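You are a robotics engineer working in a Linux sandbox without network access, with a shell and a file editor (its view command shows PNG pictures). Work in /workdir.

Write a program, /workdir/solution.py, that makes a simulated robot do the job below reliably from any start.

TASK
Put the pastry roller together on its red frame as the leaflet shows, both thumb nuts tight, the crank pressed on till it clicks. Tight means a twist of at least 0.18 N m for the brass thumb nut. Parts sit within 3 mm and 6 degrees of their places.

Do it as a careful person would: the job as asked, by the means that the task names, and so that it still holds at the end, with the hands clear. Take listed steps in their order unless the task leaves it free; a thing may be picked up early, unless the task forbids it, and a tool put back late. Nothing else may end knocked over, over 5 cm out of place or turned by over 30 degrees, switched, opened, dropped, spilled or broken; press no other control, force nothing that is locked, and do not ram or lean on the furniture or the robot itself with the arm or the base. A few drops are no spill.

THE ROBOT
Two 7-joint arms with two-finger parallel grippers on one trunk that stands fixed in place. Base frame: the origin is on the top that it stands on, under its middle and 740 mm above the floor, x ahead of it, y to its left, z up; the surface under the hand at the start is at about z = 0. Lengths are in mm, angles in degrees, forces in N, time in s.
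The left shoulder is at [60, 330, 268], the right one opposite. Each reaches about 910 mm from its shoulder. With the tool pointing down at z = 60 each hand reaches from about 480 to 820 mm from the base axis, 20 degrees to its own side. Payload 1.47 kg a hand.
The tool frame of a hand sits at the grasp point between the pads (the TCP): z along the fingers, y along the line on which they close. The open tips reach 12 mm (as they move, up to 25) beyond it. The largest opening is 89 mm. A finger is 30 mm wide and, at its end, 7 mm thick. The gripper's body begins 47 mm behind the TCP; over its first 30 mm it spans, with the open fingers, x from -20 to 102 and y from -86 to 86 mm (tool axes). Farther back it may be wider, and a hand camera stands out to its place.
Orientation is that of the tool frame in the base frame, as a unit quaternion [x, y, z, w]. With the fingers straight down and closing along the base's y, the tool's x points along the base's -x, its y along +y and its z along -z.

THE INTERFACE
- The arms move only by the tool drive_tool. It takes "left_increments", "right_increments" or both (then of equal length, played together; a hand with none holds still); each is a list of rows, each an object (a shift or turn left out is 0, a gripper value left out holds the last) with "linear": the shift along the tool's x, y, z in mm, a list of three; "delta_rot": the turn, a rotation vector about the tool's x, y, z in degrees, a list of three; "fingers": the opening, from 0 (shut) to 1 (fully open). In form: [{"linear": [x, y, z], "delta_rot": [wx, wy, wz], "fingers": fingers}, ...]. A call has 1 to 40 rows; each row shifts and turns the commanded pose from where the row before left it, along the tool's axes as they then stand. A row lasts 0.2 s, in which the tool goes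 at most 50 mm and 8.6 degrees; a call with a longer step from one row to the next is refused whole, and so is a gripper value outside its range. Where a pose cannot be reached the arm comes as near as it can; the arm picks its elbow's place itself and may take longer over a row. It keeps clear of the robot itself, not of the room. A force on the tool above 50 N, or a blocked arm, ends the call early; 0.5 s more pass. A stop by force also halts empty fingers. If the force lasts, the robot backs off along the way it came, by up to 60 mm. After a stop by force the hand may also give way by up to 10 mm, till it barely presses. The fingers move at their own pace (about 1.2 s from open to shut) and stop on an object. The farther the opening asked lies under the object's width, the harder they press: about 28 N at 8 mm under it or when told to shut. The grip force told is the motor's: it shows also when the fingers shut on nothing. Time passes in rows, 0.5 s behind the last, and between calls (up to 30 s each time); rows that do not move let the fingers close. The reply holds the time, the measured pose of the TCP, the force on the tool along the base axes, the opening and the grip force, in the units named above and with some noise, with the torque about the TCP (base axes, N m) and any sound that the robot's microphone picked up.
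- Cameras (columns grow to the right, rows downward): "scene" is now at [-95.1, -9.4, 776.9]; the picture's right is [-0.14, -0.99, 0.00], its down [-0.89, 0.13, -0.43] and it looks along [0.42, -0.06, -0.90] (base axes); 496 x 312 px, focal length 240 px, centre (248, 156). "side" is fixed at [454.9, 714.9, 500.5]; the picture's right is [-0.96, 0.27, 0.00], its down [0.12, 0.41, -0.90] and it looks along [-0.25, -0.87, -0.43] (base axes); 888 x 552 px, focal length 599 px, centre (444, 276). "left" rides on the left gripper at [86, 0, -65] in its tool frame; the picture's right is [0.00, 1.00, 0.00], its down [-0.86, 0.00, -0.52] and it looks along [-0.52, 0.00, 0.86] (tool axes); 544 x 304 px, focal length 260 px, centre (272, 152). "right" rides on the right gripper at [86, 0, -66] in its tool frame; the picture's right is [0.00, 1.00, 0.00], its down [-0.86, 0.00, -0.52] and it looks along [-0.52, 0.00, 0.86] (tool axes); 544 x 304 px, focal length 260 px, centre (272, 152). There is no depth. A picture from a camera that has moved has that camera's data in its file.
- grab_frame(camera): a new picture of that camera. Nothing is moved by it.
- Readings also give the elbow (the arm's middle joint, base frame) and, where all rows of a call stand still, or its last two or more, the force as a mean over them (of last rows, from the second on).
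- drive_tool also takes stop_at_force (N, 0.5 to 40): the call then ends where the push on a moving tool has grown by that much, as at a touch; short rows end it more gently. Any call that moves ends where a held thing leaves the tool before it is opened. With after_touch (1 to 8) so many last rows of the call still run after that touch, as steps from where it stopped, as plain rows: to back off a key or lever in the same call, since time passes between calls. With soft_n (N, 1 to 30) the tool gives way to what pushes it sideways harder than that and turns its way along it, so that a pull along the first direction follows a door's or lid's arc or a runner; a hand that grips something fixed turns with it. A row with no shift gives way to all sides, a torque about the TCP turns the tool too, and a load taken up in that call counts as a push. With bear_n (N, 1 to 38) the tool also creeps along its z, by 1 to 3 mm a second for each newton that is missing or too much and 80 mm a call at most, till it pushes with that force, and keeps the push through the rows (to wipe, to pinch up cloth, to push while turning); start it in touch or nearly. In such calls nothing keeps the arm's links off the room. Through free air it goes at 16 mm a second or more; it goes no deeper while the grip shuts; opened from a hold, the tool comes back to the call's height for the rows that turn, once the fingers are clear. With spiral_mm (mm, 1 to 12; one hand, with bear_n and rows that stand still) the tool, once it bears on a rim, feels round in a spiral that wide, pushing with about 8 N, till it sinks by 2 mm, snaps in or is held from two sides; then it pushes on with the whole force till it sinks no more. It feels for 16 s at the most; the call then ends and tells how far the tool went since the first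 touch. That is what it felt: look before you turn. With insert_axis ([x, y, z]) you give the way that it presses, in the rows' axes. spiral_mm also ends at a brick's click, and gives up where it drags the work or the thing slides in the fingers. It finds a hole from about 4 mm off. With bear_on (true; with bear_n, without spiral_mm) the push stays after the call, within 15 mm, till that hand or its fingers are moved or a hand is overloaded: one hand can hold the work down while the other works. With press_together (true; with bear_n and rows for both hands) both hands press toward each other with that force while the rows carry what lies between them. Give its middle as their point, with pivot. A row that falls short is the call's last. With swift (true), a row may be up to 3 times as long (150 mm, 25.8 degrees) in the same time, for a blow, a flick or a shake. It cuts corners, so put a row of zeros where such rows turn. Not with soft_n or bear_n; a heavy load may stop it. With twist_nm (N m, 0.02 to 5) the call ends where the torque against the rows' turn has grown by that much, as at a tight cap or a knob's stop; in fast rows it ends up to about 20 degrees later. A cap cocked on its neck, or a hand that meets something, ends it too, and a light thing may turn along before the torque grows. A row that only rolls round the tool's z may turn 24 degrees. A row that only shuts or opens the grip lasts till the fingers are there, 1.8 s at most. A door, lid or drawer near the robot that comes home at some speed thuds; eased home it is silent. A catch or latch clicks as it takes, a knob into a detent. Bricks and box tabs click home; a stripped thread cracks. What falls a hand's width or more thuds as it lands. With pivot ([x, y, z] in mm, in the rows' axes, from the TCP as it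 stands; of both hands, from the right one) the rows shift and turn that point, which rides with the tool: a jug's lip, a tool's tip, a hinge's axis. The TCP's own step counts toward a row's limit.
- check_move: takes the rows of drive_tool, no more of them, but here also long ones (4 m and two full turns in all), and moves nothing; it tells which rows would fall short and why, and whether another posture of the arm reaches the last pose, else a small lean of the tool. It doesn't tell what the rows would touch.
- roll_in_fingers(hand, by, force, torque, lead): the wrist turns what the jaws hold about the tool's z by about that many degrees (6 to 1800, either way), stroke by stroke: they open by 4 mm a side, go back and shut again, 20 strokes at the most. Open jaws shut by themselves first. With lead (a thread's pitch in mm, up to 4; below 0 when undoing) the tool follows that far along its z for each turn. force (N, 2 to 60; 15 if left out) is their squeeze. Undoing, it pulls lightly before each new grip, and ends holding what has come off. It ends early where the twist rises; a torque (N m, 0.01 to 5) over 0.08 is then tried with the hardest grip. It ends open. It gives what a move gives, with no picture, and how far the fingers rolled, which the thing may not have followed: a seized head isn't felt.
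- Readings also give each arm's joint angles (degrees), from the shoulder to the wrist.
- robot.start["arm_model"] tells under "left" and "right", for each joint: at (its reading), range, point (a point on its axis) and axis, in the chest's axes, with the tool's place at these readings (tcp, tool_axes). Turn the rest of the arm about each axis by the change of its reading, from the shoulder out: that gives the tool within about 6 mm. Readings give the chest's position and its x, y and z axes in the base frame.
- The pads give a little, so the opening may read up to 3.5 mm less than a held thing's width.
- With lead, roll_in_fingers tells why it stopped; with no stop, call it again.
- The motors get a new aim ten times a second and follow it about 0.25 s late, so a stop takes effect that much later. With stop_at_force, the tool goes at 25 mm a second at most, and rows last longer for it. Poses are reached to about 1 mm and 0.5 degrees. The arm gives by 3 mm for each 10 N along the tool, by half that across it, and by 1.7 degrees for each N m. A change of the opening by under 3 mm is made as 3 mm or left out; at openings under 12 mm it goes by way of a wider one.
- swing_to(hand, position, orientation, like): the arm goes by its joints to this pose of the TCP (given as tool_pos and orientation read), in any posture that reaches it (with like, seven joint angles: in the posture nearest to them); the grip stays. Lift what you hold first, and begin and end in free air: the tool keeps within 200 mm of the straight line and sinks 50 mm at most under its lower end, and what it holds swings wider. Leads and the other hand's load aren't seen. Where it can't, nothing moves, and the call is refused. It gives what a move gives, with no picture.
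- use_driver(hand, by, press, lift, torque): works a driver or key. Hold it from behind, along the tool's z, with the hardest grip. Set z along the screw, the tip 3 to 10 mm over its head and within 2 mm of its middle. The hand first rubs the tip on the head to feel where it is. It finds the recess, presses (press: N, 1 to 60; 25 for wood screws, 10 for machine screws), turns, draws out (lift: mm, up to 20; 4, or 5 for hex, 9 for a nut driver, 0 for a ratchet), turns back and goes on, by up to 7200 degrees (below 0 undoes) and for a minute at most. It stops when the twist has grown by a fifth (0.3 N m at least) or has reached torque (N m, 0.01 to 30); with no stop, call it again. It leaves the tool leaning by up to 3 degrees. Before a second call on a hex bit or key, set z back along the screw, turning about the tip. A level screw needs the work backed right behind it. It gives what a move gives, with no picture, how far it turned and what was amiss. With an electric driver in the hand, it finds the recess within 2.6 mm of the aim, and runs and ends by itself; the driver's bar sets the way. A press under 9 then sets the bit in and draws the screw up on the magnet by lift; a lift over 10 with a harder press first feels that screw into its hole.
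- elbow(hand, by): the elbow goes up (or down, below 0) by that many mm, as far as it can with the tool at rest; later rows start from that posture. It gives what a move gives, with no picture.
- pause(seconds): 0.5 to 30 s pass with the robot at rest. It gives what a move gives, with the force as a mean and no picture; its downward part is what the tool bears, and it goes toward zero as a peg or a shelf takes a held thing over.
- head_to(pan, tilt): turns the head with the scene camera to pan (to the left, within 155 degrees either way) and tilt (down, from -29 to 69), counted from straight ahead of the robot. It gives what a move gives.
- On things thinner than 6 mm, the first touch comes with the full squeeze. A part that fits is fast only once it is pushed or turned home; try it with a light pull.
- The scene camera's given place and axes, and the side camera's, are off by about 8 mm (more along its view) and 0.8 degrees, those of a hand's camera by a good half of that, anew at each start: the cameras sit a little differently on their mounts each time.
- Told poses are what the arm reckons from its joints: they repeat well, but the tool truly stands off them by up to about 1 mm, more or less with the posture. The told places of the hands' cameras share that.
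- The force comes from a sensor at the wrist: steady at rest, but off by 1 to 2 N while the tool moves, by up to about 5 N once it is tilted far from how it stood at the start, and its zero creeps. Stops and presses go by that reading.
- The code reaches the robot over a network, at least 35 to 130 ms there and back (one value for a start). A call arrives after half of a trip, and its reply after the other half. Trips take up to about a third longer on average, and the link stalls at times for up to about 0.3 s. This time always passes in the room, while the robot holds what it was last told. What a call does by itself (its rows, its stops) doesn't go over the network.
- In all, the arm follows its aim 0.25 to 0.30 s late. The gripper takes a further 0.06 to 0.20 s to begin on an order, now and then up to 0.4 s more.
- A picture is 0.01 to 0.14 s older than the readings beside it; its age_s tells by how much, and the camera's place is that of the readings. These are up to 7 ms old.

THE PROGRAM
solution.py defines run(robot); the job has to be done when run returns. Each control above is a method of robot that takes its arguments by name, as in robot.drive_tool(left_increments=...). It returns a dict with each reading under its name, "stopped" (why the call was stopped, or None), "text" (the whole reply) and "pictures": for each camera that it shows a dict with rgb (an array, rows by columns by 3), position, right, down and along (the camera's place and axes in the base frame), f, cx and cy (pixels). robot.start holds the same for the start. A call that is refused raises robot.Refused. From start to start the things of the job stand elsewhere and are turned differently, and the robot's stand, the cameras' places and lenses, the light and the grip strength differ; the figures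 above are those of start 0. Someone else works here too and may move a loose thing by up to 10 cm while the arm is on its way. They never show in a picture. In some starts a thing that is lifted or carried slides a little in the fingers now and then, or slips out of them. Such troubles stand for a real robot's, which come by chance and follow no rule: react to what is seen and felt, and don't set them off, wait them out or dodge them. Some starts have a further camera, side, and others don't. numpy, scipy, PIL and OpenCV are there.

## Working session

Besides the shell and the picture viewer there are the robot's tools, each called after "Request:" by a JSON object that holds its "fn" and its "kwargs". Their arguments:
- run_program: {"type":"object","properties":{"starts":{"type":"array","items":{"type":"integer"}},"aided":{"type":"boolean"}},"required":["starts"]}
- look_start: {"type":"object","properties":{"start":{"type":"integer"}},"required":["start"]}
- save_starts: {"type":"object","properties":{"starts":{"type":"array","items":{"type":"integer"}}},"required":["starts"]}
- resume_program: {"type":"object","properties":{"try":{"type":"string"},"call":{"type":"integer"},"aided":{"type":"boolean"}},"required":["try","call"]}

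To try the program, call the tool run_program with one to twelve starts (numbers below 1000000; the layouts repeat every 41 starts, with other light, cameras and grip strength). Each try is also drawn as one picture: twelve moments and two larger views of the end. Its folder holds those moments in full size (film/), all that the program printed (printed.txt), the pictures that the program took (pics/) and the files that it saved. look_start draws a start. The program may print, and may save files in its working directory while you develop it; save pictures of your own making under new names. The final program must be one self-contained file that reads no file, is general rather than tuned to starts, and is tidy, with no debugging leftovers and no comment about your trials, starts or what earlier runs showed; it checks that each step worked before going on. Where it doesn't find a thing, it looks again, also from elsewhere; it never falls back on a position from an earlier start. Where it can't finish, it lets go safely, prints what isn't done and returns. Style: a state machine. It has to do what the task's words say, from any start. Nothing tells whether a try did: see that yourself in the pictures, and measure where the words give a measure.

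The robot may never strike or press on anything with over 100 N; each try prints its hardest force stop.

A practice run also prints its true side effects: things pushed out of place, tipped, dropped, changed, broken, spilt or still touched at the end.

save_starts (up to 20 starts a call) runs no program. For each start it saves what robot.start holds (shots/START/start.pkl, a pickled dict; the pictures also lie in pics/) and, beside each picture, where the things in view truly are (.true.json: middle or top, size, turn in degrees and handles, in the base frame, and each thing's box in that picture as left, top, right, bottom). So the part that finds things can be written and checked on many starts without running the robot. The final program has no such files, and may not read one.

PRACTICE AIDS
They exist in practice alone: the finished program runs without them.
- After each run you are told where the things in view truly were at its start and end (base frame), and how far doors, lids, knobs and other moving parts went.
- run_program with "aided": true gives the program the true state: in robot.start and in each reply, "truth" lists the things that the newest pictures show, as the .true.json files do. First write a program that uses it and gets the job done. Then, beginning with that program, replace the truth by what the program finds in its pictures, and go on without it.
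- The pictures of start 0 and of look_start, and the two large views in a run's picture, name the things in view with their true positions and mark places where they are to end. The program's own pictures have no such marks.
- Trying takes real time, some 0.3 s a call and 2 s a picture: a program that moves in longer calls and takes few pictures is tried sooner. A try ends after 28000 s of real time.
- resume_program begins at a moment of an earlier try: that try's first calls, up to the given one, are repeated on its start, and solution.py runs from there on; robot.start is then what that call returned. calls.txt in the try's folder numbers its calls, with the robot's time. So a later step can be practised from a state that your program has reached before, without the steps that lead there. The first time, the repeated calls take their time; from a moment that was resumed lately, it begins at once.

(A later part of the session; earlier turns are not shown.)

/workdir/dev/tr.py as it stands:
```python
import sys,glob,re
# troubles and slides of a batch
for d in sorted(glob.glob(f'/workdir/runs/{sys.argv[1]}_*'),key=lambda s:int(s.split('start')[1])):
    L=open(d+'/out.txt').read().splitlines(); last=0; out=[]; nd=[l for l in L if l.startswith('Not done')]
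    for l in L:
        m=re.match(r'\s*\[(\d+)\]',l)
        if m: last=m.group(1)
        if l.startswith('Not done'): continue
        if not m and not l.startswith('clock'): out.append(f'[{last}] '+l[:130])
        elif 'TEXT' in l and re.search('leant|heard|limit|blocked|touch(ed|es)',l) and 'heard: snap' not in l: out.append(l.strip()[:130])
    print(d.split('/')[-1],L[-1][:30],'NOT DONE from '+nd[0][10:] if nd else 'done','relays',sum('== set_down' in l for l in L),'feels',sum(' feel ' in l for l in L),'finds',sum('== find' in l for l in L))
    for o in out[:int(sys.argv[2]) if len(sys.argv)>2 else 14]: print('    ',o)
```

View /workdir/pics/a.png

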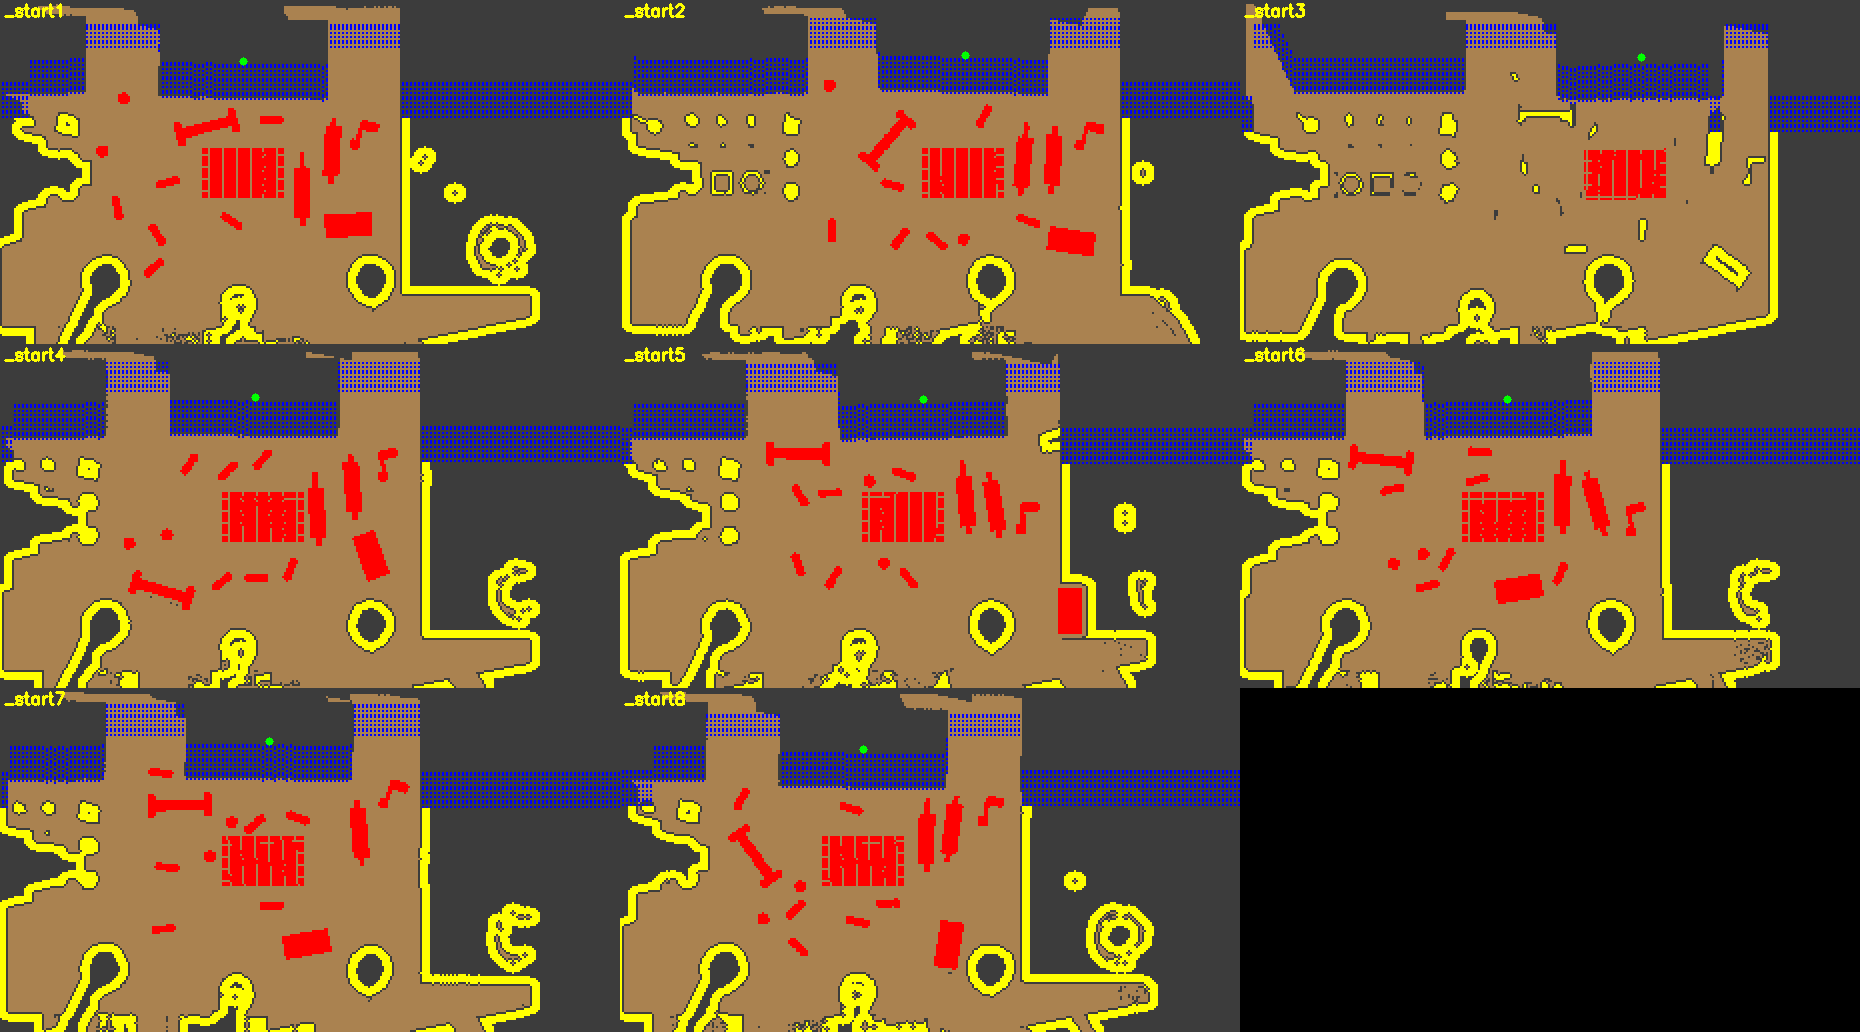

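Request:
{"fn": "run_program", "kwargs": {"starts": [3,5,7,2], "aided": true}}

```text
start 3: the program ran to its end; ended at 1730 s after 937 calls; force stops 0; side effects: none; picture: runs/027_start3/film.png
truly, at the start (base frame, mm): bearing block middle [249.0, -205.0, 15.0], turned 116.0 degrees; bearing block middle [352.0, -115.0, 15.0], turned 89.0 degrees; roller spacer middle [188.0, -415.0, 5.0], turned 85.0 degrees; bearing block middle [219.0, -43.0, 15.0], turned 63.0 degrees; bearing block middle [433.0, -294.0, 15.0], turned -115.0 degrees; roller spacer middle [138.0, -249.0, 5.0], turned -178.0 degrees; wooden drive roller middle [335.0, -510.0, 18.0], turned -79.0 degrees; white top roller middle [407.0, -596.0, 18.0], turned -96.0 degrees; roller bridge middle [466.0, -176.0, 12.0], turned -90.0 degrees; feed chute middle [97.0, -622.0, 9.0], turned 54.0 degrees; brass thumb nut middle [561.0, -95.0, 9.0], turned 106.0 degrees; brass thumb nut middle [289.0, -148.0, 9.0], turned 26.0 degrees; roller crank middle [335.0, -693.0, 10.0], turned 2.0 degrees; yellow stamp shell middle [360.0, 70.0, 17.0], turned -90.0 degrees; green stamp shell middle [440.0, 70.0, 17.0], turned -100.0 degrees; orange stamp shell middle [280.0, 70.0, 17.0], turned -82.0 degrees
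truly, at the end (base frame, mm): bearing block middle [340.0, -430.0, 109.0], turned 90.0 degrees; bearing block middle [341.0, -290.0, 70.0], turned 90.0 degrees; roller spacer middle [341.0, -430.0, 89.0], turned 90.0 degrees; bearing block middle [341.0, -430.0, 70.0], turned -90.0 degrees; bearing block middle [341.0, -290.0, 109.0], turned -90.0 degrees; roller spacer middle [341.0, -290.0, 89.0], turned 90.0 degrees; wooden drive roller middle [341.0, -368.0, 80.0], turned -180.0 degrees; white top roller middle [341.0, -360.0, 118.0], turned 147.0 degrees; roller bridge middle [340.0, -360.0, 136.0], turned 90.0 degrees; feed chute middle [285.0, -360.0, 102.0], turned 90.0 degrees; brass thumb nut middle [360.0, -430.0, 157.0], turned -9.0 degrees; brass thumb nut middle [320.0, -290.0, 157.0], turned -166.0 degrees; roller crank middle [347.0, -476.0, 54.0], turned 0.0 degrees; stamp spring middle [390.0, 312.0, 11.0], turned -90.0 degrees; green stamp plunger middle [280.0, 410.0, 34.0], turned -78.0 degrees; stamp spring middle [390.0, 240.0, 11.0], turned -90.0 degrees
  [936] travel right [ 300. -700.  330.] 276
Not done: crank
clock 1729.7 real 2254 cpu 152

start 5: the program ran to its end; ended at 1209 s after 580 calls; force stops 0; side effects: none; picture: runs/027_start5/film.png
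truly, at the start (base frame, mm): bearing block middle [173.0, -123.0, 15.0], turned 128.0 degrees; bearing block middle [208.0, 153.0, 15.0], turned -69.0 degrees; roller spacer middle [174.0, 64.0, 5.0], turned -120.0 degrees; bearing block middle [433.0, -113.0, 15.0], turned 160.0 degrees; bearing block middle [380.0, 147.0, 15.0], turned -58.0 degrees; roller spacer middle [386.0, 71.0, 5.0], turned 2.0 degrees; wooden drive roller middle [374.0, -266.0, 18.0], turned -85.0 degrees; white top roller middle [354.0, -338.0, 18.0], turned -81.0 degrees; roller bridge middle [484.0, 151.0, 12.0], turned -91.0 degrees; feed chute middle [518.0, -500.0, 9.0], turned -75.0 degrees; brass thumb nut middle [416.0, -27.0, 9.0], turned -163.0 degrees; brass thumb nut middle [210.0, -61.0, 9.0], turned 155.0 degrees; roller crank middle [323.0, -423.0, 10.0], turned 3.0 degrees; pink tiffin tier middle [325.0, -610.0, 15.0], turned 0.0 degrees; blue tiffin lid middle [325.0, -738.0, 14.0], turned 0.0 degrees; green tiffin tier middle [145.0, -610.0, 15.0], turned 0.0 degrees
truly, at the end (base frame, mm): bearing block middle [340.0, -180.0, 109.0], turned 90.0 degrees; bearing block middle [340.0, -40.0, 109.0], turned -90.0 degrees; roller spacer middle [340.0, -180.0, 89.0], turned -90.0 degrees; bearing block middle [340.0, -39.0, 70.0], turned 90.0 degrees; bearing block middle [341.0, -180.0, 70.0], turned -90.0 degrees; roller spacer middle [340.0, -39.0, 89.0], turned -90.0 degrees; wooden drive roller middle [341.0, -118.0, 79.0], turned 0.0 degrees; white top roller middle [340.0, -111.0, 118.0], turned 0.0 degrees; roller bridge middle [339.0, -110.0, 136.0], turned 90.0 degrees; feed chute middle [283.0, -111.0, 102.0], turned -90.0 degrees; brass thumb nut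 middle [360.0, -180.0, 157.0], turned 20.0 degrees; brass thumb nut middle [320.0, -40.0, 157.0], turned 51.0 degrees; roller crank middle [339.0, -226.0, 54.0], turned -180.0 degrees; stamp spring middle [390.0, 562.0, 11.0], turned -90.0 degrees; blue tiffin lid middle [325.0, -738.0, 14.0], turned 0.0 degrees; stamp spring middle [390.0, 490.0, 11.0], turned -90.0 degrees
[577] t=1201 == withdraw (crank)
  [578] travel right [ 300. -700.  330.] 207
clock 1208.6 real 1727 cpu 78

start 7: the program ran to its end; ended at 1181 s after 578 calls; force stops 0; side effects: none; picture: runs/027_start7/film.png
truly, at the start (base frame, mm): bearing block middle [308.0, 179.0, 15.0], turned -6.0 degrees; bearing block middle [153.0, 188.0, 15.0], turned -179.0 degrees; roller spacer middle [433.0, -147.0, 5.0], turned 161.0 degrees; bearing block middle [213.0, -82.0, 15.0], turned -178.0 degrees; bearing block middle [417.0, -39.0, 15.0], turned 40.0 degrees; roller spacer middle [543.0, 197.0, 5.0], turned 173.0 degrees; wooden drive roller middle [392.0, -234.0, 18.0], turned -96.0 degrees; white top roller middle [399.0, -302.0, 18.0], turned -86.0 degrees; roller bridge middle [463.0, 150.0, 12.0], turned 92.0 degrees; feed chute middle [119.0, -170.0, 9.0], turned -79.0 degrees; brass thumb nut middle [335.0, 72.0, 9.0], turned -174.0 degrees; brass thumb nut middle [421.0, 19.0, 9.0], turned -114.0 degrees; roller crank middle [491.0, -388.0, 10.0], turned -18.0 degrees; pastry roller leaflet middle [624.0, -74.0, 133.0], turned -91.0 degrees; pink tiffin tier middle [325.0, -560.0, 15.0], turned 0.0 degrees; blue tiffin lid middle [325.0, -688.0, 14.0], turned 0.0 degrees
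truly, at the end (base frame, mm): bearing block middle [340.0, -130.0, 70.0], turned 90.0 degrees; bearing block middle [340.0, -130.0, 109.0], turned -90.0 degrees; roller spacer middle [340.0, -130.0, 89.0], turned -89.0 degrees; bearing block middle [340.0, 10.0, 109.0], turned -90.0 degrees; bearing block middle [341.0, 10.0, 70.0], turned 90.0 degrees; roller spacer middle [340.0, 10.0, 89.0], turned -90.0 degrees; wooden drive roller middle [341.0, -68.0, 80.0], turned 180.0 degrees; white top roller middle [341.0, -60.0, 118.0], turned 0.0 degrees; roller bridge middle [340.0, -60.0, 136.0], turned -90.0 degrees; feed chute middle [284.0, -59.0, 102.0], turned -90.0 degrees; brass thumb nut middle [360.0, -130.0, 157.0], turned -139.0 degrees; brass thumb nut middle [320.0, 10.0, 157.0], turned -139.0 degrees; roller crank middle [346.0, -176.0, 54.0], turned 0.0 degrees; blue tiffin lid middle [325.0, -688.0, 14.0], turned 0.0 degrees; green stamp plunger middle [280.0, 710.0, 34.0], turned -78.0 degrees; orange stamp plunger middle [360.0, 710.0, 34.0], turned -70.0 degrees
[575] t=1173 == withdraw (crank)
  [576] travel right [ 300. -700.  330.] 207
clock 1180.6 real 1596 cpu 70

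start 2: the program ran to its end; ended at 1052 s after 506 calls; force stops 0; side effects: none; picture: runs/027_start2/film.png
truly, at the start (base frame, mm): bearing block middle [154.0, -195.0, 15.0], turned -41.0 degrees; bearing block middle [160.0, -102.0, 15.0], turned -127.0 degrees; roller spacer middle [466.0, -312.0, 5.0], turned 62.0 degrees; bearing block middle [205.0, -423.0, 15.0], turned -19.0 degrees; bearing block middle [181.0, 69.0, 15.0], turned -90.0 degrees; roller spacer middle [294.0, -84.0, 5.0], turned -16.0 degrees; wooden drive roller middle [361.0, -410.0, 18.0], turned -95.0 degrees; white top roller middle [358.0, -485.0, 18.0], turned -93.0 degrees; roller bridge middle [406.0, -71.0, 12.0], turned 139.0 degrees; feed chute middle [154.0, -530.0, 9.0], turned -99.0 degrees; brass thumb nut middle [159.0, -260.0, 9.0], turned -121.0 degrees; brass thumb nut middle [543.0, 75.0, 9.0], turned -157.0 degrees; roller crank middle [415.0, -575.0, 10.0], turned -15.0 degrees; pastry roller leaflet middle [622.0, -263.0, 133.0], turned -91.0 degrees
truly, at the end (base frame, mm): bearing block middle [340.0, -190.0, 109.0], turned 90.0 degrees; bearing block middle [340.0, -330.0, 70.0], turned 90.0 degrees; roller spacer middle [339.0, -330.0, 89.0], turned -90.0 degrees; bearing block middle [340.0, -330.0, 109.0], turned 90.0 degrees; bearing block middle [341.0, -190.0, 70.0], turned -90.0 degrees; roller spacer middle [340.0, -190.0, 89.0], turned -90.0 degrees; wooden drive roller middle [341.0, -268.0, 79.0], turned 180.0 degrees; white top roller middle [340.0, -260.0, 118.0], turned 0.0 degrees; roller bridge middle [340.0, -260.0, 136.0], turned -90.0 degrees; feed chute middle [284.0, -260.0, 102.0], turned 90.0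 degrees; brass thumb nut middle [360.0, -330.0, 157.0], turned 27.0 degrees; brass thumb nut middle [320.0, -190.0, 157.0], turned -128.0 degrees; roller crank middle [338.0, -376.0, 54.0], turned 180.0 degrees; pink tiffin tier middle [325.0, -760.0, 15.0], turned 0.0 degrees; stamp spring middle [390.0, 412.0, 11.0], turned -90.0 degrees; stamp spring middle [390.0, 340.0, 11.0], turned -90.0 degrees
[504] t=1048 == withdraw (crank)
  [505] travel right [ 300. -700.  330.] 207
clock 1051.6 real 1445 cpu 61
```

```bash
cd /workdir; python3 dev/tr.py 027 12; grep -n "crank)" runs/027_start3/out.txt | head -12; awk '/== press/{f=1} f' runs/027_start3/out.txt | head -30 | cut -c1-170
```

```text
027_start2 clock 1051.6 real 1445 cpu 61 done relays 3 feels 1 finds 0
027_start3 clock 1729.7 real 2254 cpu 152 NOT DONE from crank relays 5 feels 4 finds 11
     [306] white roller: the right arm: stopped in row 8 (right hand): the held thing left the tool; the commanded pose is now the measured o
     [306] white roller: it slipped out of the fingers
     [386] left thumb nut: the right arm: stopped in row 4 (right hand): the held thing left the tool; the commanded pose is now the measured
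     [386] left thumb nut: it slipped out of the fingers
     [444] TEXT heard: thud
     [444] right thumb nut: the right arm: stopped in row 14 (right hand): the held thing left the tool; the commanded pose is now the measur
     [444] right thumb nut: it slipped out of the fingers
     [465] right thumb nut: the fingers did not close on it
     [475] right thumb nut: the fingers did not close on it
     [485] right thumb nut: the fingers did not close on it
     [580] chute: the right arm: stopped in row 4 (right hand): the held thing left the tool; the commanded pose is now the measured one
     [580] chute: it slipped out of the fingers
027_start5 clock 1208.6 real 1727 cpu 78 done relays 2 feels 5 finds 3
     [121] wooden roller: the right arm: stopped in row 4 (right hand): the held thing left the tool; the commanded pose is now the measured 
     [121] wooden roller: it slipped out of the fingers
     [237] TEXT heard: thud
     [237] upper left block: the right arm: stopped in row 7 (right hand): the held thing left the tool; the commanded pose is now the measur
     [237] upper left block: it slipped out of the fingers
     [363] bridge: the left arm: stopped in row 5 (left hand): the held thing left the tool; the commanded pose is now the measured one
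     [363] bridge: it slipped out of the fingers
027_start7 clock 1180.6 real 1596 cpu 70 done relays 3 feels 4 finds 1
     [186] right spacer: the fingers did not close on it
592:[619] t=1226 == choose (crank)
595:[621] t=1230 == approach (crank)
599:[626] t=1236 == grasp (crank)
603:[632] t=1241 == offer (crank)
610:[639] t=1250 == press (crank)
616:[645] t=1262 == withdraw_from_part (crank)
617:[647] t=1266 == inspect (crank)
623:[655] t=1275 == recover (crank)
624:[656] t=1278 == choose (crank)
625:[656] t=1278 == find (crank)
637:[672] t=1300 == choose (crank)
640:[676] t=1313 == approach (crank)
[639] t=1250 == press (crank)
  [640] sink 1.95 [-0.35  0.04] [ 0.3 -0.7 -0.9] [-0.03  0.09  0.13] True
  [641] pushed 1.48 [  1.1 -10.5  -2. ]
  [642] pushed 1.29 [  1.  -16.5  -2.6] 6.1
  [643] TEXT heard: snap
  [643] pushed 0.14 [  2.2 -22.3  -4.5] 6.1
[645] t=1262 == withdraw_from_part (crank)
[647] t=1266 == inspect (crank)
  [648] on frame -1.42 [ 0.02  0.65  0.36 -1.74  0.03  0.6 ] [0.45 0.62 0.72 0.69 0.  ]
  [649] travel right [ 332.17 -449.63  230.  ] 207
  [652] travel right [ 340.27 -441.53  230.  ] 230
  [655] on frame -1.32 [-0.27  0.57  2.44 -1.7   1.58 -0.66] [0.31 0.35 0.43 1.   0.22]
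crank: it is not in its place
[655] t=1275 == recover (crank)
[656] t=1278 == choose (crank)
[656] t=1278 == find (crank)
  [657] travel right [ 355.97 -449.63  216.  ] 290
  [661] travel right [ 340.27 -465.33  216.  ] 216
  [664] on frame -1.14 [ 0.44  0.43  2.11 -1.59  0.47 -0.41] [0.27 0.29 0.29 1.   0.33]
  [664] sighting crank [ 583.14 -531.77    9.62] [ 0.  0. -1.] 0.5 0
  [664] sighting crank [ 576.03 -429.12    9.61] [ 0. -0.  1.] 0.36 0
  [664] sighting crank [ 328.9  -470.5     9.68] [-0.  0.  1.] 0.34 0
  [665] travel right [ 355.8  -359.63  271.  ] 216
  [669] travel right [ 340.1  -343.93  271.  ] 271
  [672] on frame -0.23 [-0.05  0.3  -2.17  0.16 -0.19  0.26] [0.23 0.21 0.35 0.33 0.4 ]
  [672] sighting crank [ 321.46 -485.24    9.59] [-0.  0.  1.] 0.59 0
  [672] sighting crank [ 567.7  -475.43    9.63] [-0.  0.  1.] 0.41 0
[672] t=1300 == choose (crank)
  [672] try crank False right 13.19 [ 321.46 -485.24    9.61] [ 0.    0.26 -0.97] 37.22
  [673] travel right [ 347.27 -525.66  130.92] 271
```

```bash
cd /workdir && awk '/^\[444\]/{f=1} /^\[540\]/{f=0} f' runs/027_start3/out.txt | grep -v "travel\| aim \|aside" | head -90 | cut -c1-170
```

```text
[444] t=808 == recover (right thumb nut)
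right thumb nut: it slipped out of the fingers
[446] t=810 == recover (right thumb nut)
[447] t=814 == choose (right thumb nut)
[447] t=814 == find (right thumb nut)
  [457] sighting thumb nut [ 455.44 -159.32    8.79] [-0.  0. -1.] 0.57 0
  [457] sighting thumb nut [348.75  81.58  12.57] [-1. -0.  0.] 0.52 0
  [457] sighting thumb nut [261.23  81.69  12.57] [-1. -0.  0.] 0.45 0
  [457] sighting thumb nut [294.35  59.69  12.55] [-1.  0.  0.] 0.34 0
[457] t=829 == choose (right thumb nut)
  [457] try right thumb nut False right 14.65 [ 455.44 -159.32    8.65] [-0.5  -0.36 -0.79] 34.14
  [457] try right thumb nut False right 15.02 [ 455.44 -159.32    8.65] [ 0.36 -0.5  -0.79] 34.14
[460] t=847 == approach (right thumb nut)
  [461] confirm thumb nut [ 456.44 -161.16    8.36] [ 0.78 -1.56 -0.15  0.    0.    0.  ] [0.62 0.69 0.55 1.   0.9  1.  ]
  [463] confirm thumb nut [ 458.09 -162.94    8.37] [ 1.07 -1.25 -0.1   0.    0.   -0.  ] [0.62 0.72 0.46 1.   0.88 1.  ]
  [465] at grasp [ 0.68 -0.18  0.4 ] [0.3 0.3 0.1]
[465] t=853 == grasp (right thumb nut)
right thumb nut: the fingers did not close on it
[467] t=856 == recover (right thumb nut)
[468] t=859 == choose (right thumb nut)
  [468] try right thumb nut False right 14.91 [ 457.29 -162.13    8.65] [-0.5  -0.36 -0.79] 34.14
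  [468] try right thumb nut False right 15.18 [ 457.29 -162.13    8.65] [-0.25 -0.56 -0.79] 33.5
[470] t=864 == approach (right thumb nut)
  [471] confirm thumb nut [ 458.55 -169.24    8.46] [ 1.36 -6.91 -0.09 -0.    0.    0.  ] [0.65 0.76 0.53 1.   0.92 1.  ]
  [473] confirm thumb nut [ 458.12 -169.67    8.48] [-0.29 -0.19 -0.09 -0.    0.    0.  ] [0.71 0.82 0.59 1.   0.91 1.  ]
  [475] at grasp [ 0.45 -0.26  0.46] [0.8 0.  0.2]
[475] t=870 == grasp (right thumb nut)
right thumb nut: the fingers did not close on it
[477] t=873 == recover (right thumb nut)
  [478] TEXT stopped in row 4 (right hand): the held thing left the tool; the commanded pose is now the measured one
[478] t=874 == choose (right thumb nut)
  [478] try right thumb nut False right 15.72 [ 458.35 -169.24    8.65] [ 0.06 -0.61 -0.79] 33.5
[480] t=878 == approach (right thumb nut)
  [481] confirm thumb nut [ 459.3  -174.83    8.37] [ 0.89 -4.84 -0.15  0.    0.   -0.  ] [0.56 0.76 0.41 1.   0.94 1.  ]
  [483] confirm thumb nut [ 459.19 -175.39    8.49] [-0.06 -0.75 -0.09 -0.    0.    0.  ] [0.71 0.81 0.47 1.   0.87 1.  ]
  [485] at grasp [ 0.37  0.32 -0.12] [0.6 0.1 0.2]
[485] t=884 == grasp (right thumb nut)
right thumb nut: the fingers did not close on it
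[487] t=887 == recover (right thumb nut)
  [488] TEXT stopped in row 3 (right hand): the held thing left the tool; the commanded pose is now the measured one
[488] t=888 == choose (right thumb nut)
  [488] try right thumb nut False right 16.69 [ 459.18 -174.83    8.65] [-0.4  -0.29 -0.87] 43.11
[490] t=894 == approach (right thumb nut)
  [491] confirm thumb nut [ 457.39 -177.72    8.34] [-1.56 -2.73 -0.16  0.   -0.   -0.  ] [0.59 0.72 0.44 1.   0.95 1.  ]
  [493] confirm thumb nut [ 457.1  -178.03    8.38] [-0.3  -0.27 -0.19  0.   -0.   -0.  ] [0.66 0.77 0.53 1.   0.93 1.  ]
  [495] at grasp [ 0.44 -0.46 -0.07] [ 1.1 -0.3  0.1]
[495] t=900 == grasp (right thumb nut)
  [498] gripped 25.6 [ 1.  -0.2  0.4] [-1.57 -0.8   0.05 -0.    0.    0.  ] [0.6  0.65 0.69]
  [501] load 25.6 [0.68 0.69 0.69] [ 0.89 -1.02 -1.91] [ 0.89 -1.02 -1.91]
  [501]   SLID
[501] t=905 == set_down (right thumb nut)
  [505] load 25.6 [0.71 0.67 0.71] [-0.09  0.42  0.86] [0. 0. 0.]
  [507] set down [-0.33  0.49 -1.04] [-0.6 -0.4  3.5]
[510] t=921 == choose (right thumb nut)
  [510] try right thumb nut False right 14.11 [ 440.   -170.     12.55] [ 0.    0.5  -0.87] 43.11
[513] t=928 == approach (right thumb nut)
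  [514] confirm thumb nut [ 439.57 -166.1    12.22] [-0.41  3.7  -0.16  0.    0.    0.15] [0.65 0.58 0.7  1.   0.93 1.  ]
  [516] confirm thumb nut [ 439.58 -164.45   11.95] [ 0.    1.07 -0.37  0.    0.    0.68] [0.69 0.73 0.54 1.   0.9  1.  ]
  [518] at grasp [-0.2   0.06  0.19] [0.3 0.  0.2]
[518] t=934 == grasp (right thumb nut)
  [521] gripped 25.3 [0.4 0.1 0.4] [ 0.51 -0.44 -0.   -0.   -0.   -0.03] [0.76 0.37 0.54]
  [524] load 25.3 [0.57 0.49 0.57] [ 0.01 -0.05 -0.04] [ 0. -0.  0.]
[524] t=940 == set_down (right thumb nut)
  [528] load 25.3 [0.66 0.65 0.66] [-1.06  1.74  2.72] [-0. -0.  0.]
  [530] set down [-0.26  0.15 -1.17] [0.7 0.4 1.3]
[533] t=956 == choose (right thumb nut)
  [533] try right thumb nut True right 0.02 [ 440.   -170.      8.65] [-0. -0. -1.] 43.6
[537] t=964 == approach (right thumb nut)
  [538] confirm thumb nut [ 439.   -169.32    8.52] [-1.01  0.72 -0.06  0.    0.   -0.  ] [0.68 0.68 0.7  1.   0.95 1.  ]
  [540] confirm thumb nut [ 437.98 -170.48    8.32] [-0.43 -0.65 -0.17  0.   -0.    0.  ] [0.55 0.66 0.4  1.   0.96 1.  ]
  [542] at grasp [ 0.88 -0.93 -0.14] [ 0.1  0.1 -0.2]
[542] t=970 == grasp (right thumb nut)
  [545] gripped 25.3 [0.2 0.1 0.1] [-1.   -1.14  0.    0.   -0.   -0.  ] [0.9  0.29 0.58]
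  [548] load 25.3 [0.56 0.65 0.65] [-0.58  0.11  1.32] [-0.58  0.11  1.32]
[548] t=976 == offer (right thumb nut)
  [551] load 25.3 [0.62 0.64 0.64] [-1.33  1.07  2.37] [-1.33  1.07  2.37]
  [551]   SLID
  [553] load 25.3 [0.74 0.68 0.74] [-0.34  0.2   0.46] [ 0. -0. -0.]
  [553] target [-0.57 -1.05  0.04  0.    0.   -0.13] [0.57 0.14]
[555] t=985 == screw (right thumb nut)
  [556] TEXT stopped in row 5 (right hand): the force on the tool changed by as much as was asked; the commanded pose now lies on the row's line, as far along as the tool
  [556] sink 12.46 [0.09 0.74] [-0.1  0.3  0.6] [-0.03  0.05  0.02] False
  [557] TEXT the right tool went since the first touch: [-0.4, -2.3, -6.2]
  [557] TEXT stopped in row 8 (right hand): it sank and bears again, or is held from two sides; the commanded pose is now the measured one
  [557] feel 6.42 [-0.1 -2.3 -6.1] stopped in row 8 (right hand): it sank and bears again, or is held from two sides; the commanded pose is now the measured one
  [558] TEXT stopped in row 3 (right hand): the force on the tool changed by as much as was asked; the commanded pose now lies on the row's line, as far along as the tool
  [558] sink 6.41 [0. 0.] [0.9 0.  0.7] [-0.04  0.07  0.01] False
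[561] t=996 == tighten (right thumb nut)
  [562] TEXT fingers rolled: 750.0
  [562] TEXT strokes: 5
```

```bash
cd /workdir && grep -h -B1 "SLID" runs/027*/out.txt | grep load | cut -c1-150; echo; grep -h " feel " runs/027*/out.txt | cut -c1-100
```

```text
  [403] load 25.7 [0.52 0.7  0.7 ] [0.03 1.79 3.99] [0.03 1.79 3.99]
  [87] load 14.1 [0.69 0.72 0.72] [-0.64  1.03 -1.35] [-0.64  1.03 -1.35]
  [123] load 35.5 [0.5  0.54 0.54] [-0.57  1.04 -1.53] [-0.57  1.04 -1.53]
  [226] load 14.1 [0.78 0.78 0.78] [-0.53  1.05 -1.26] [-0.53  1.05 -1.26]
  [329] load 35.5 [0.45 0.51 0.51] [-1.48  0.11 -1.37] [-1.48  0.11 -1.37]
  [409] load 26.0 [0.62 0.67 0.67] [-1.9   1.21  2.27] [-1.9   1.21  2.27]
  [501] load 25.6 [0.68 0.69 0.69] [ 0.89 -1.02 -1.91] [ 0.89 -1.02 -1.91]
  [551] load 25.3 [0.62 0.64 0.64] [-1.33  1.07  2.37] [-1.33  1.07  2.37]
  [61] load 14.0 [0.75 0.77 0.77] [ 0.01  2.89 -1.19] [ 0.01  2.89 -1.19]
  [151] load 35.1 [0.57 0.59 0.59] [0.21 0.2  1.74] [0.21 0.2  1.74]
  [332] load 35.5 [0.62 0.65 0.65] [0.07 1.27 1.51] [0.07 1.27 1.51]
  [393] load 21.8 [0.42 0.54 0.54] [0.1  4.46 0.36] [0.1  4.46 0.36]
  [421] load 25.7 [0.73 0.73 0.73] [-1.57  1.36  0.15] [-1.57  1.36  0.15]
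  [476] load 25.4 [0.72 0.76 0.76] [-1.75  1.73 -0.59] [-1.75  1.73 -0.59]
  [510] load 3.9 [0.68 0.78 0.78] [-0.93  1.76  0.22] [-0.93  1.76  0.22]
  [119] load 35.5 [0.39 0.46 0.46] [-1.66  0.75 -1.4 ] [-1.66  0.75 -1.4 ]
  [370] load 35.5 [0.47 0.46 0.49] [-1.31 -0.41 -1.56] [-1.07 -1.1  -0.01]
  [493] load 26.0 [0.61 0.61 0.61] [-1.5   1.43  0.64] [-1.5   1.43  0.64]

  [100] feel 25.5 [ -0.7  -0.1 -79.7] None
  [97] feel 40.97 [ -1.7  -0.4 -63.6] None
  [230] feel 9.7 [ -1.2  -0.1 -65.1] None
  [285] feel -0.26 [ -0.7   0.4 -66.1] stopped in row 8 (right hand): it sank and bears again, or is
  [557] feel 6.42 [-0.1 -2.3 -6.1] stopped in row 8 (right hand): it sank and bears again, or is hel
  [101] feel 16.32 [ -0.6   0.5 -74.8] None
  [157] feel 0.11 [  0.2   1.9 -11.5] stopped in row 8 (right hand): it sank and bears again, or is 
  [217] feel 9.07 [ -1.2  -0.9 -66. ] stopped in row 8 (right hand): it sank and bears again, or is 
  [307] feel -0.24 [  0.2   0.7 -52.5] stopped in row 8 (left hand): it sank and bears again, or is 
  [486] feel 6.48 [-1.  -0.3 -5. ] stopped in row 8 (right hand): it sank and bears again, or is hel
  [98] feel 16.91 [ -1.4   0.1 -74.3] None
  [446] feel 7.31 [-0.8  0.3 -4.7] stopped in row 8 (left hand): it sank and bears again, or is held
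  [503] feel 6.25 [ 0.  -1.8 -6.2] stopped in row 8 (right hand): it sank and bears again, or is hel
  [568] feel 0.55 [ 3.4  8.7 -0.1] stopped in row 8 (right hand): it sank and bears again, or is hel
```

```bash
cd /workdir && for s in 7 5 2; do awk '/== approach \(crank/{f=1} f' runs/027_start$s/out.txt | grep -v "travel\|TEXT st\|==" | cut -c1-150 | head -19; echo; done; grep -h -A8 "offer (lower right" runs/027*/out.txt | grep target;  grep -h "gripped 1[34]" runs/027_start7/out.txt
```

```text
  [548] confirm crank [ 490.53 -388.43    9.45] [ 0.89 -2.44 -0.08  0.    0.   -0.61] [0.8  0.81 0.76 1.   0.97 1.  ]
  [550] confirm crank [ 490.92 -388.54    9.54] [ 0.15 -0.05 -0.09  0.    0.    0.15] [0.71 0.77 0.66 0.94 0.97 0.95]
  [552] at grasp [ 0.31 -0.14  0.34] [-0.5 -0.1 -0.6]
  [555] gripped 6.1 [-0.4 -0.2 -0.4] [ 0.39 -0.11  0.09 -0.   -0.   -0.48] [0.48 0.4  0.48]
  [555] aside [0. 0. 0.]
  [558] load 6.1 [0.65 0.61 0.65] [-0.16 -0.85 -0.56] [0. 0. 0.]
  [561] load 6.1 [0.66 0.61 0.66] [-0.22 -0.52 -0.31] [ 0.  0. -0.]
  [563] load 6.1 [0.68 0.62 0.68] [-0.19 -0.56 -0.3 ] [ 0.  0. -0.]
  [563] target [-0.92  2.41 -0.34  0.   -0.   -0.  ] [0.74 0.34]
  [564] aim [ 0.17 -0.51  0.05] [ 0.07 -0.04 -0.06]
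  [565] aim [-0.44 -0.21 -0.25] [ 0.07 -0.04 -0.06]
  [566] sink 9.99 [-0.05 -0.02] [-0.1 -0.8 -0.3] [-0.01  0.05  0.03] False
  [567] pushed 9.76 [ 0.6 -8.4  0.2]
  [568] TEXT the right tool went since the first touch: [3.2, 8.5, 0.2]
  [568] feel 0.55 [ 3.4  8.7 -0.1] stopped in row 8 (right hand): it sank and bears again, or is held from two sides; the commanded pose is now the me
  [569] pushed -0.06 [ -2.2 -17.2   1.5] 6.1
  [570] TEXT heard: snap
  [570] pushed -1.14 [ -3.3 -22.8   1.8] 6.5
  [575] on frame -1.9 [ 0.07  1.13 -1.09 -1.74  0.08  0.4 ] [0.58 0.82 0.83 0.5  0.01]

  [551] confirm crank [ 322.79 -422.25    9.22] [-0.17  0.75 -0.21  0.    0.   -0.15] [0.85 0.87 0.74 1.   0.99 1.  ]
  [553] confirm crank [ 322.65 -421.84    9.46] [-0.17  0.22 -0.2   0.    0.    0.22] [0.68 0.75 0.59 1.   0.99 0.99]
  [555] at grasp [-0.56 -0.56 -1.16] [0.1 0.5 0.6]
  [558] gripped 5.9 [-0.1  0.6  0.8] [ 0.62 -0.38 -0.03  0.    0.   -0.08] [0.87 0.47 0.48]
  [558] aside [0. 0. 0.]
  [561] load 5.9 [0.76 0.67 0.76] [ 0.15 -0.06 -0.14] [0. 0. 0.]
  [564] load 5.9 [0.77 0.69 0.77] [ 0.2  -0.08 -0.21] [0. 0. 0.]
  [566] load 5.9 [0.8  0.72 0.8 ] [ 0.2  -0.08 -0.21] [0. 0. 0.]
  [566] target [-0.64  2.26 -1.37 -0.    0.    0.  ] [0.74 0.22]
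  [567] aim [-0.89  0.76  0.72] [-0.03 -0.06 -0.06]
  [568] aim [0.01 0.46 0.82] [-0.03 -0.06 -0.06]
  [569] sink 1.92 [ 0.12 -0.02] [ 1.6 -1.5  0.1] [-0.07 -0.18  0.06] True
  [570] pushed 1.44 [  0.3 -10.2   1.2]
  [571] pushed 0.83 [  0. -18.   0.] 5.9
  [572] TEXT heard: snap
  [572] pushed -0.05 [  1.2 -23.8   0.4] 5.9
  [577] on frame -0.59 [-0.02  0.37 -2.48 -0.47  0.01  0.61] [0.91 0.94 0.8  0.41 0.5 ]
clock 1208.6 real 1727 cpu 78

  [478] confirm crank [ 414.97 -575.55    9.56] [-0.23  0.96 -0.03  0.    0.   -0.1 ] [0.83 0.86 0.73 1.   0.99 1.  ]
  [480] confirm crank [ 415.45 -575.58    9.71] [ 0.25 -0.01 -0.03  0.    0.    0.01] [0.78 0.85 0.68 0.99 0.99 0.95]
  [482] at grasp [ 1.   -0.94 -0.56] [ 0.3 -0.2 -0.4]
  [485] gripped 5.9 [ 0.3 -0.2 -0.2] [-0.64  0.02  0.06 -0.   -0.   -0.17] [0.81 0.51 0.48]
  [485] aside [0. 0. 0.]
  [488] load 5.9 [0.77 0.7  0.77] [ 0.15 -0.38 -0.47] [0. 0. 0.]
  [491] load 5.9 [0.75 0.68 0.75] [ 0.12 -0.22 -0.55] [ 0. -0. -0.]
  [493] load 5.9 [0.76 0.69 0.76] [ 0.11 -0.22 -0.6 ] [ 0. -0. -0.]
  [493] target [-1.7   1.83 -0.76  0.   -0.   -0.  ] [0.67 0.22]
  [494] aim [ 0.97  0.79 -0.44] [ 0.02 -0.1   0.03]
  [495] aim [ 0.46  0.29 -0.54] [0.02 0.05 0.03]
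  [496] sink 1.99 [0.64 0.08] [ 0.5 -0.8 -0.5] [ 0.04  0.09 -0.1 ] True
  [497] pushed 0.85 [  1.  -11.   -1.1]
  [498] pushed 0.42 [  1.3 -17.6  -1.3] 5.9
  [499] TEXT heard: snap
  [499] pushed -0.83 [  1.3 -23.9  -1.8] 5.9
  [504] on frame -1.86 [ 0.1   1.56 -0.83 -0.67  0.2  -0.  ] [0.87 0.93 0.65 0.42 0.5 ]
clock 1051.6 real 1445 cpu 61

  [96] target [ 0.16  0.33  0.1  -0.    0.    0.11] [0.89 0.73]
  [93] target [ 0.18  0.12  0.19  0.   -0.    0.2 ] [0.67 0.73]
  [97] target [ 0.15 -0.29  0.19  0.    0.    0.07] [0.84 0.72]
  [94] target [ 0.55  0.02  0.26  0.   -0.    0.25] [0.77 0.73]
  [52] gripped 14.1 [-0.3  0.5  0. ] [ 0.03 -0.63 -0.    0.    0.   -0.61] [0.72 0.27 0.38]
  [84] gripped 14.1 [ 0.  -0.2  0.5] [ 0.27  0.6  -0.03  0.   -0.    0.18] [0.75 0.46 0.39]
  [157] gripped 14.1 [ 0.1 -0.6  0. ] [-0.03  0.03 -0.02 -0.    0.    0.15] [0.77 0.6  0.32]
  [217] gripped 14.1 [ 0.2 -0.1  0.6] [-0.06 -0.42 -0.01 -0.    0.    0.  ] [0.8  0.63 0.32]
  [276] gripped 14.1 [ 0.  -0.5  0.5] [-0.22 -0.13 -0.01 -0.    0.    0.25] [0.86 0.5  0.39]
  [310] gripped 14.8 [ 0.3 -1.3 -0.8] [-0.12  1.12  0.05  0.   -0.    0.03] [0.91 0.61 0.35]
  [331] gripped 14.1 [ 0.3 -0.1  0.7] [-0.04  0.52 -0.04  0.    0.   -0.06] [0.84 0.43 0.39]
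```

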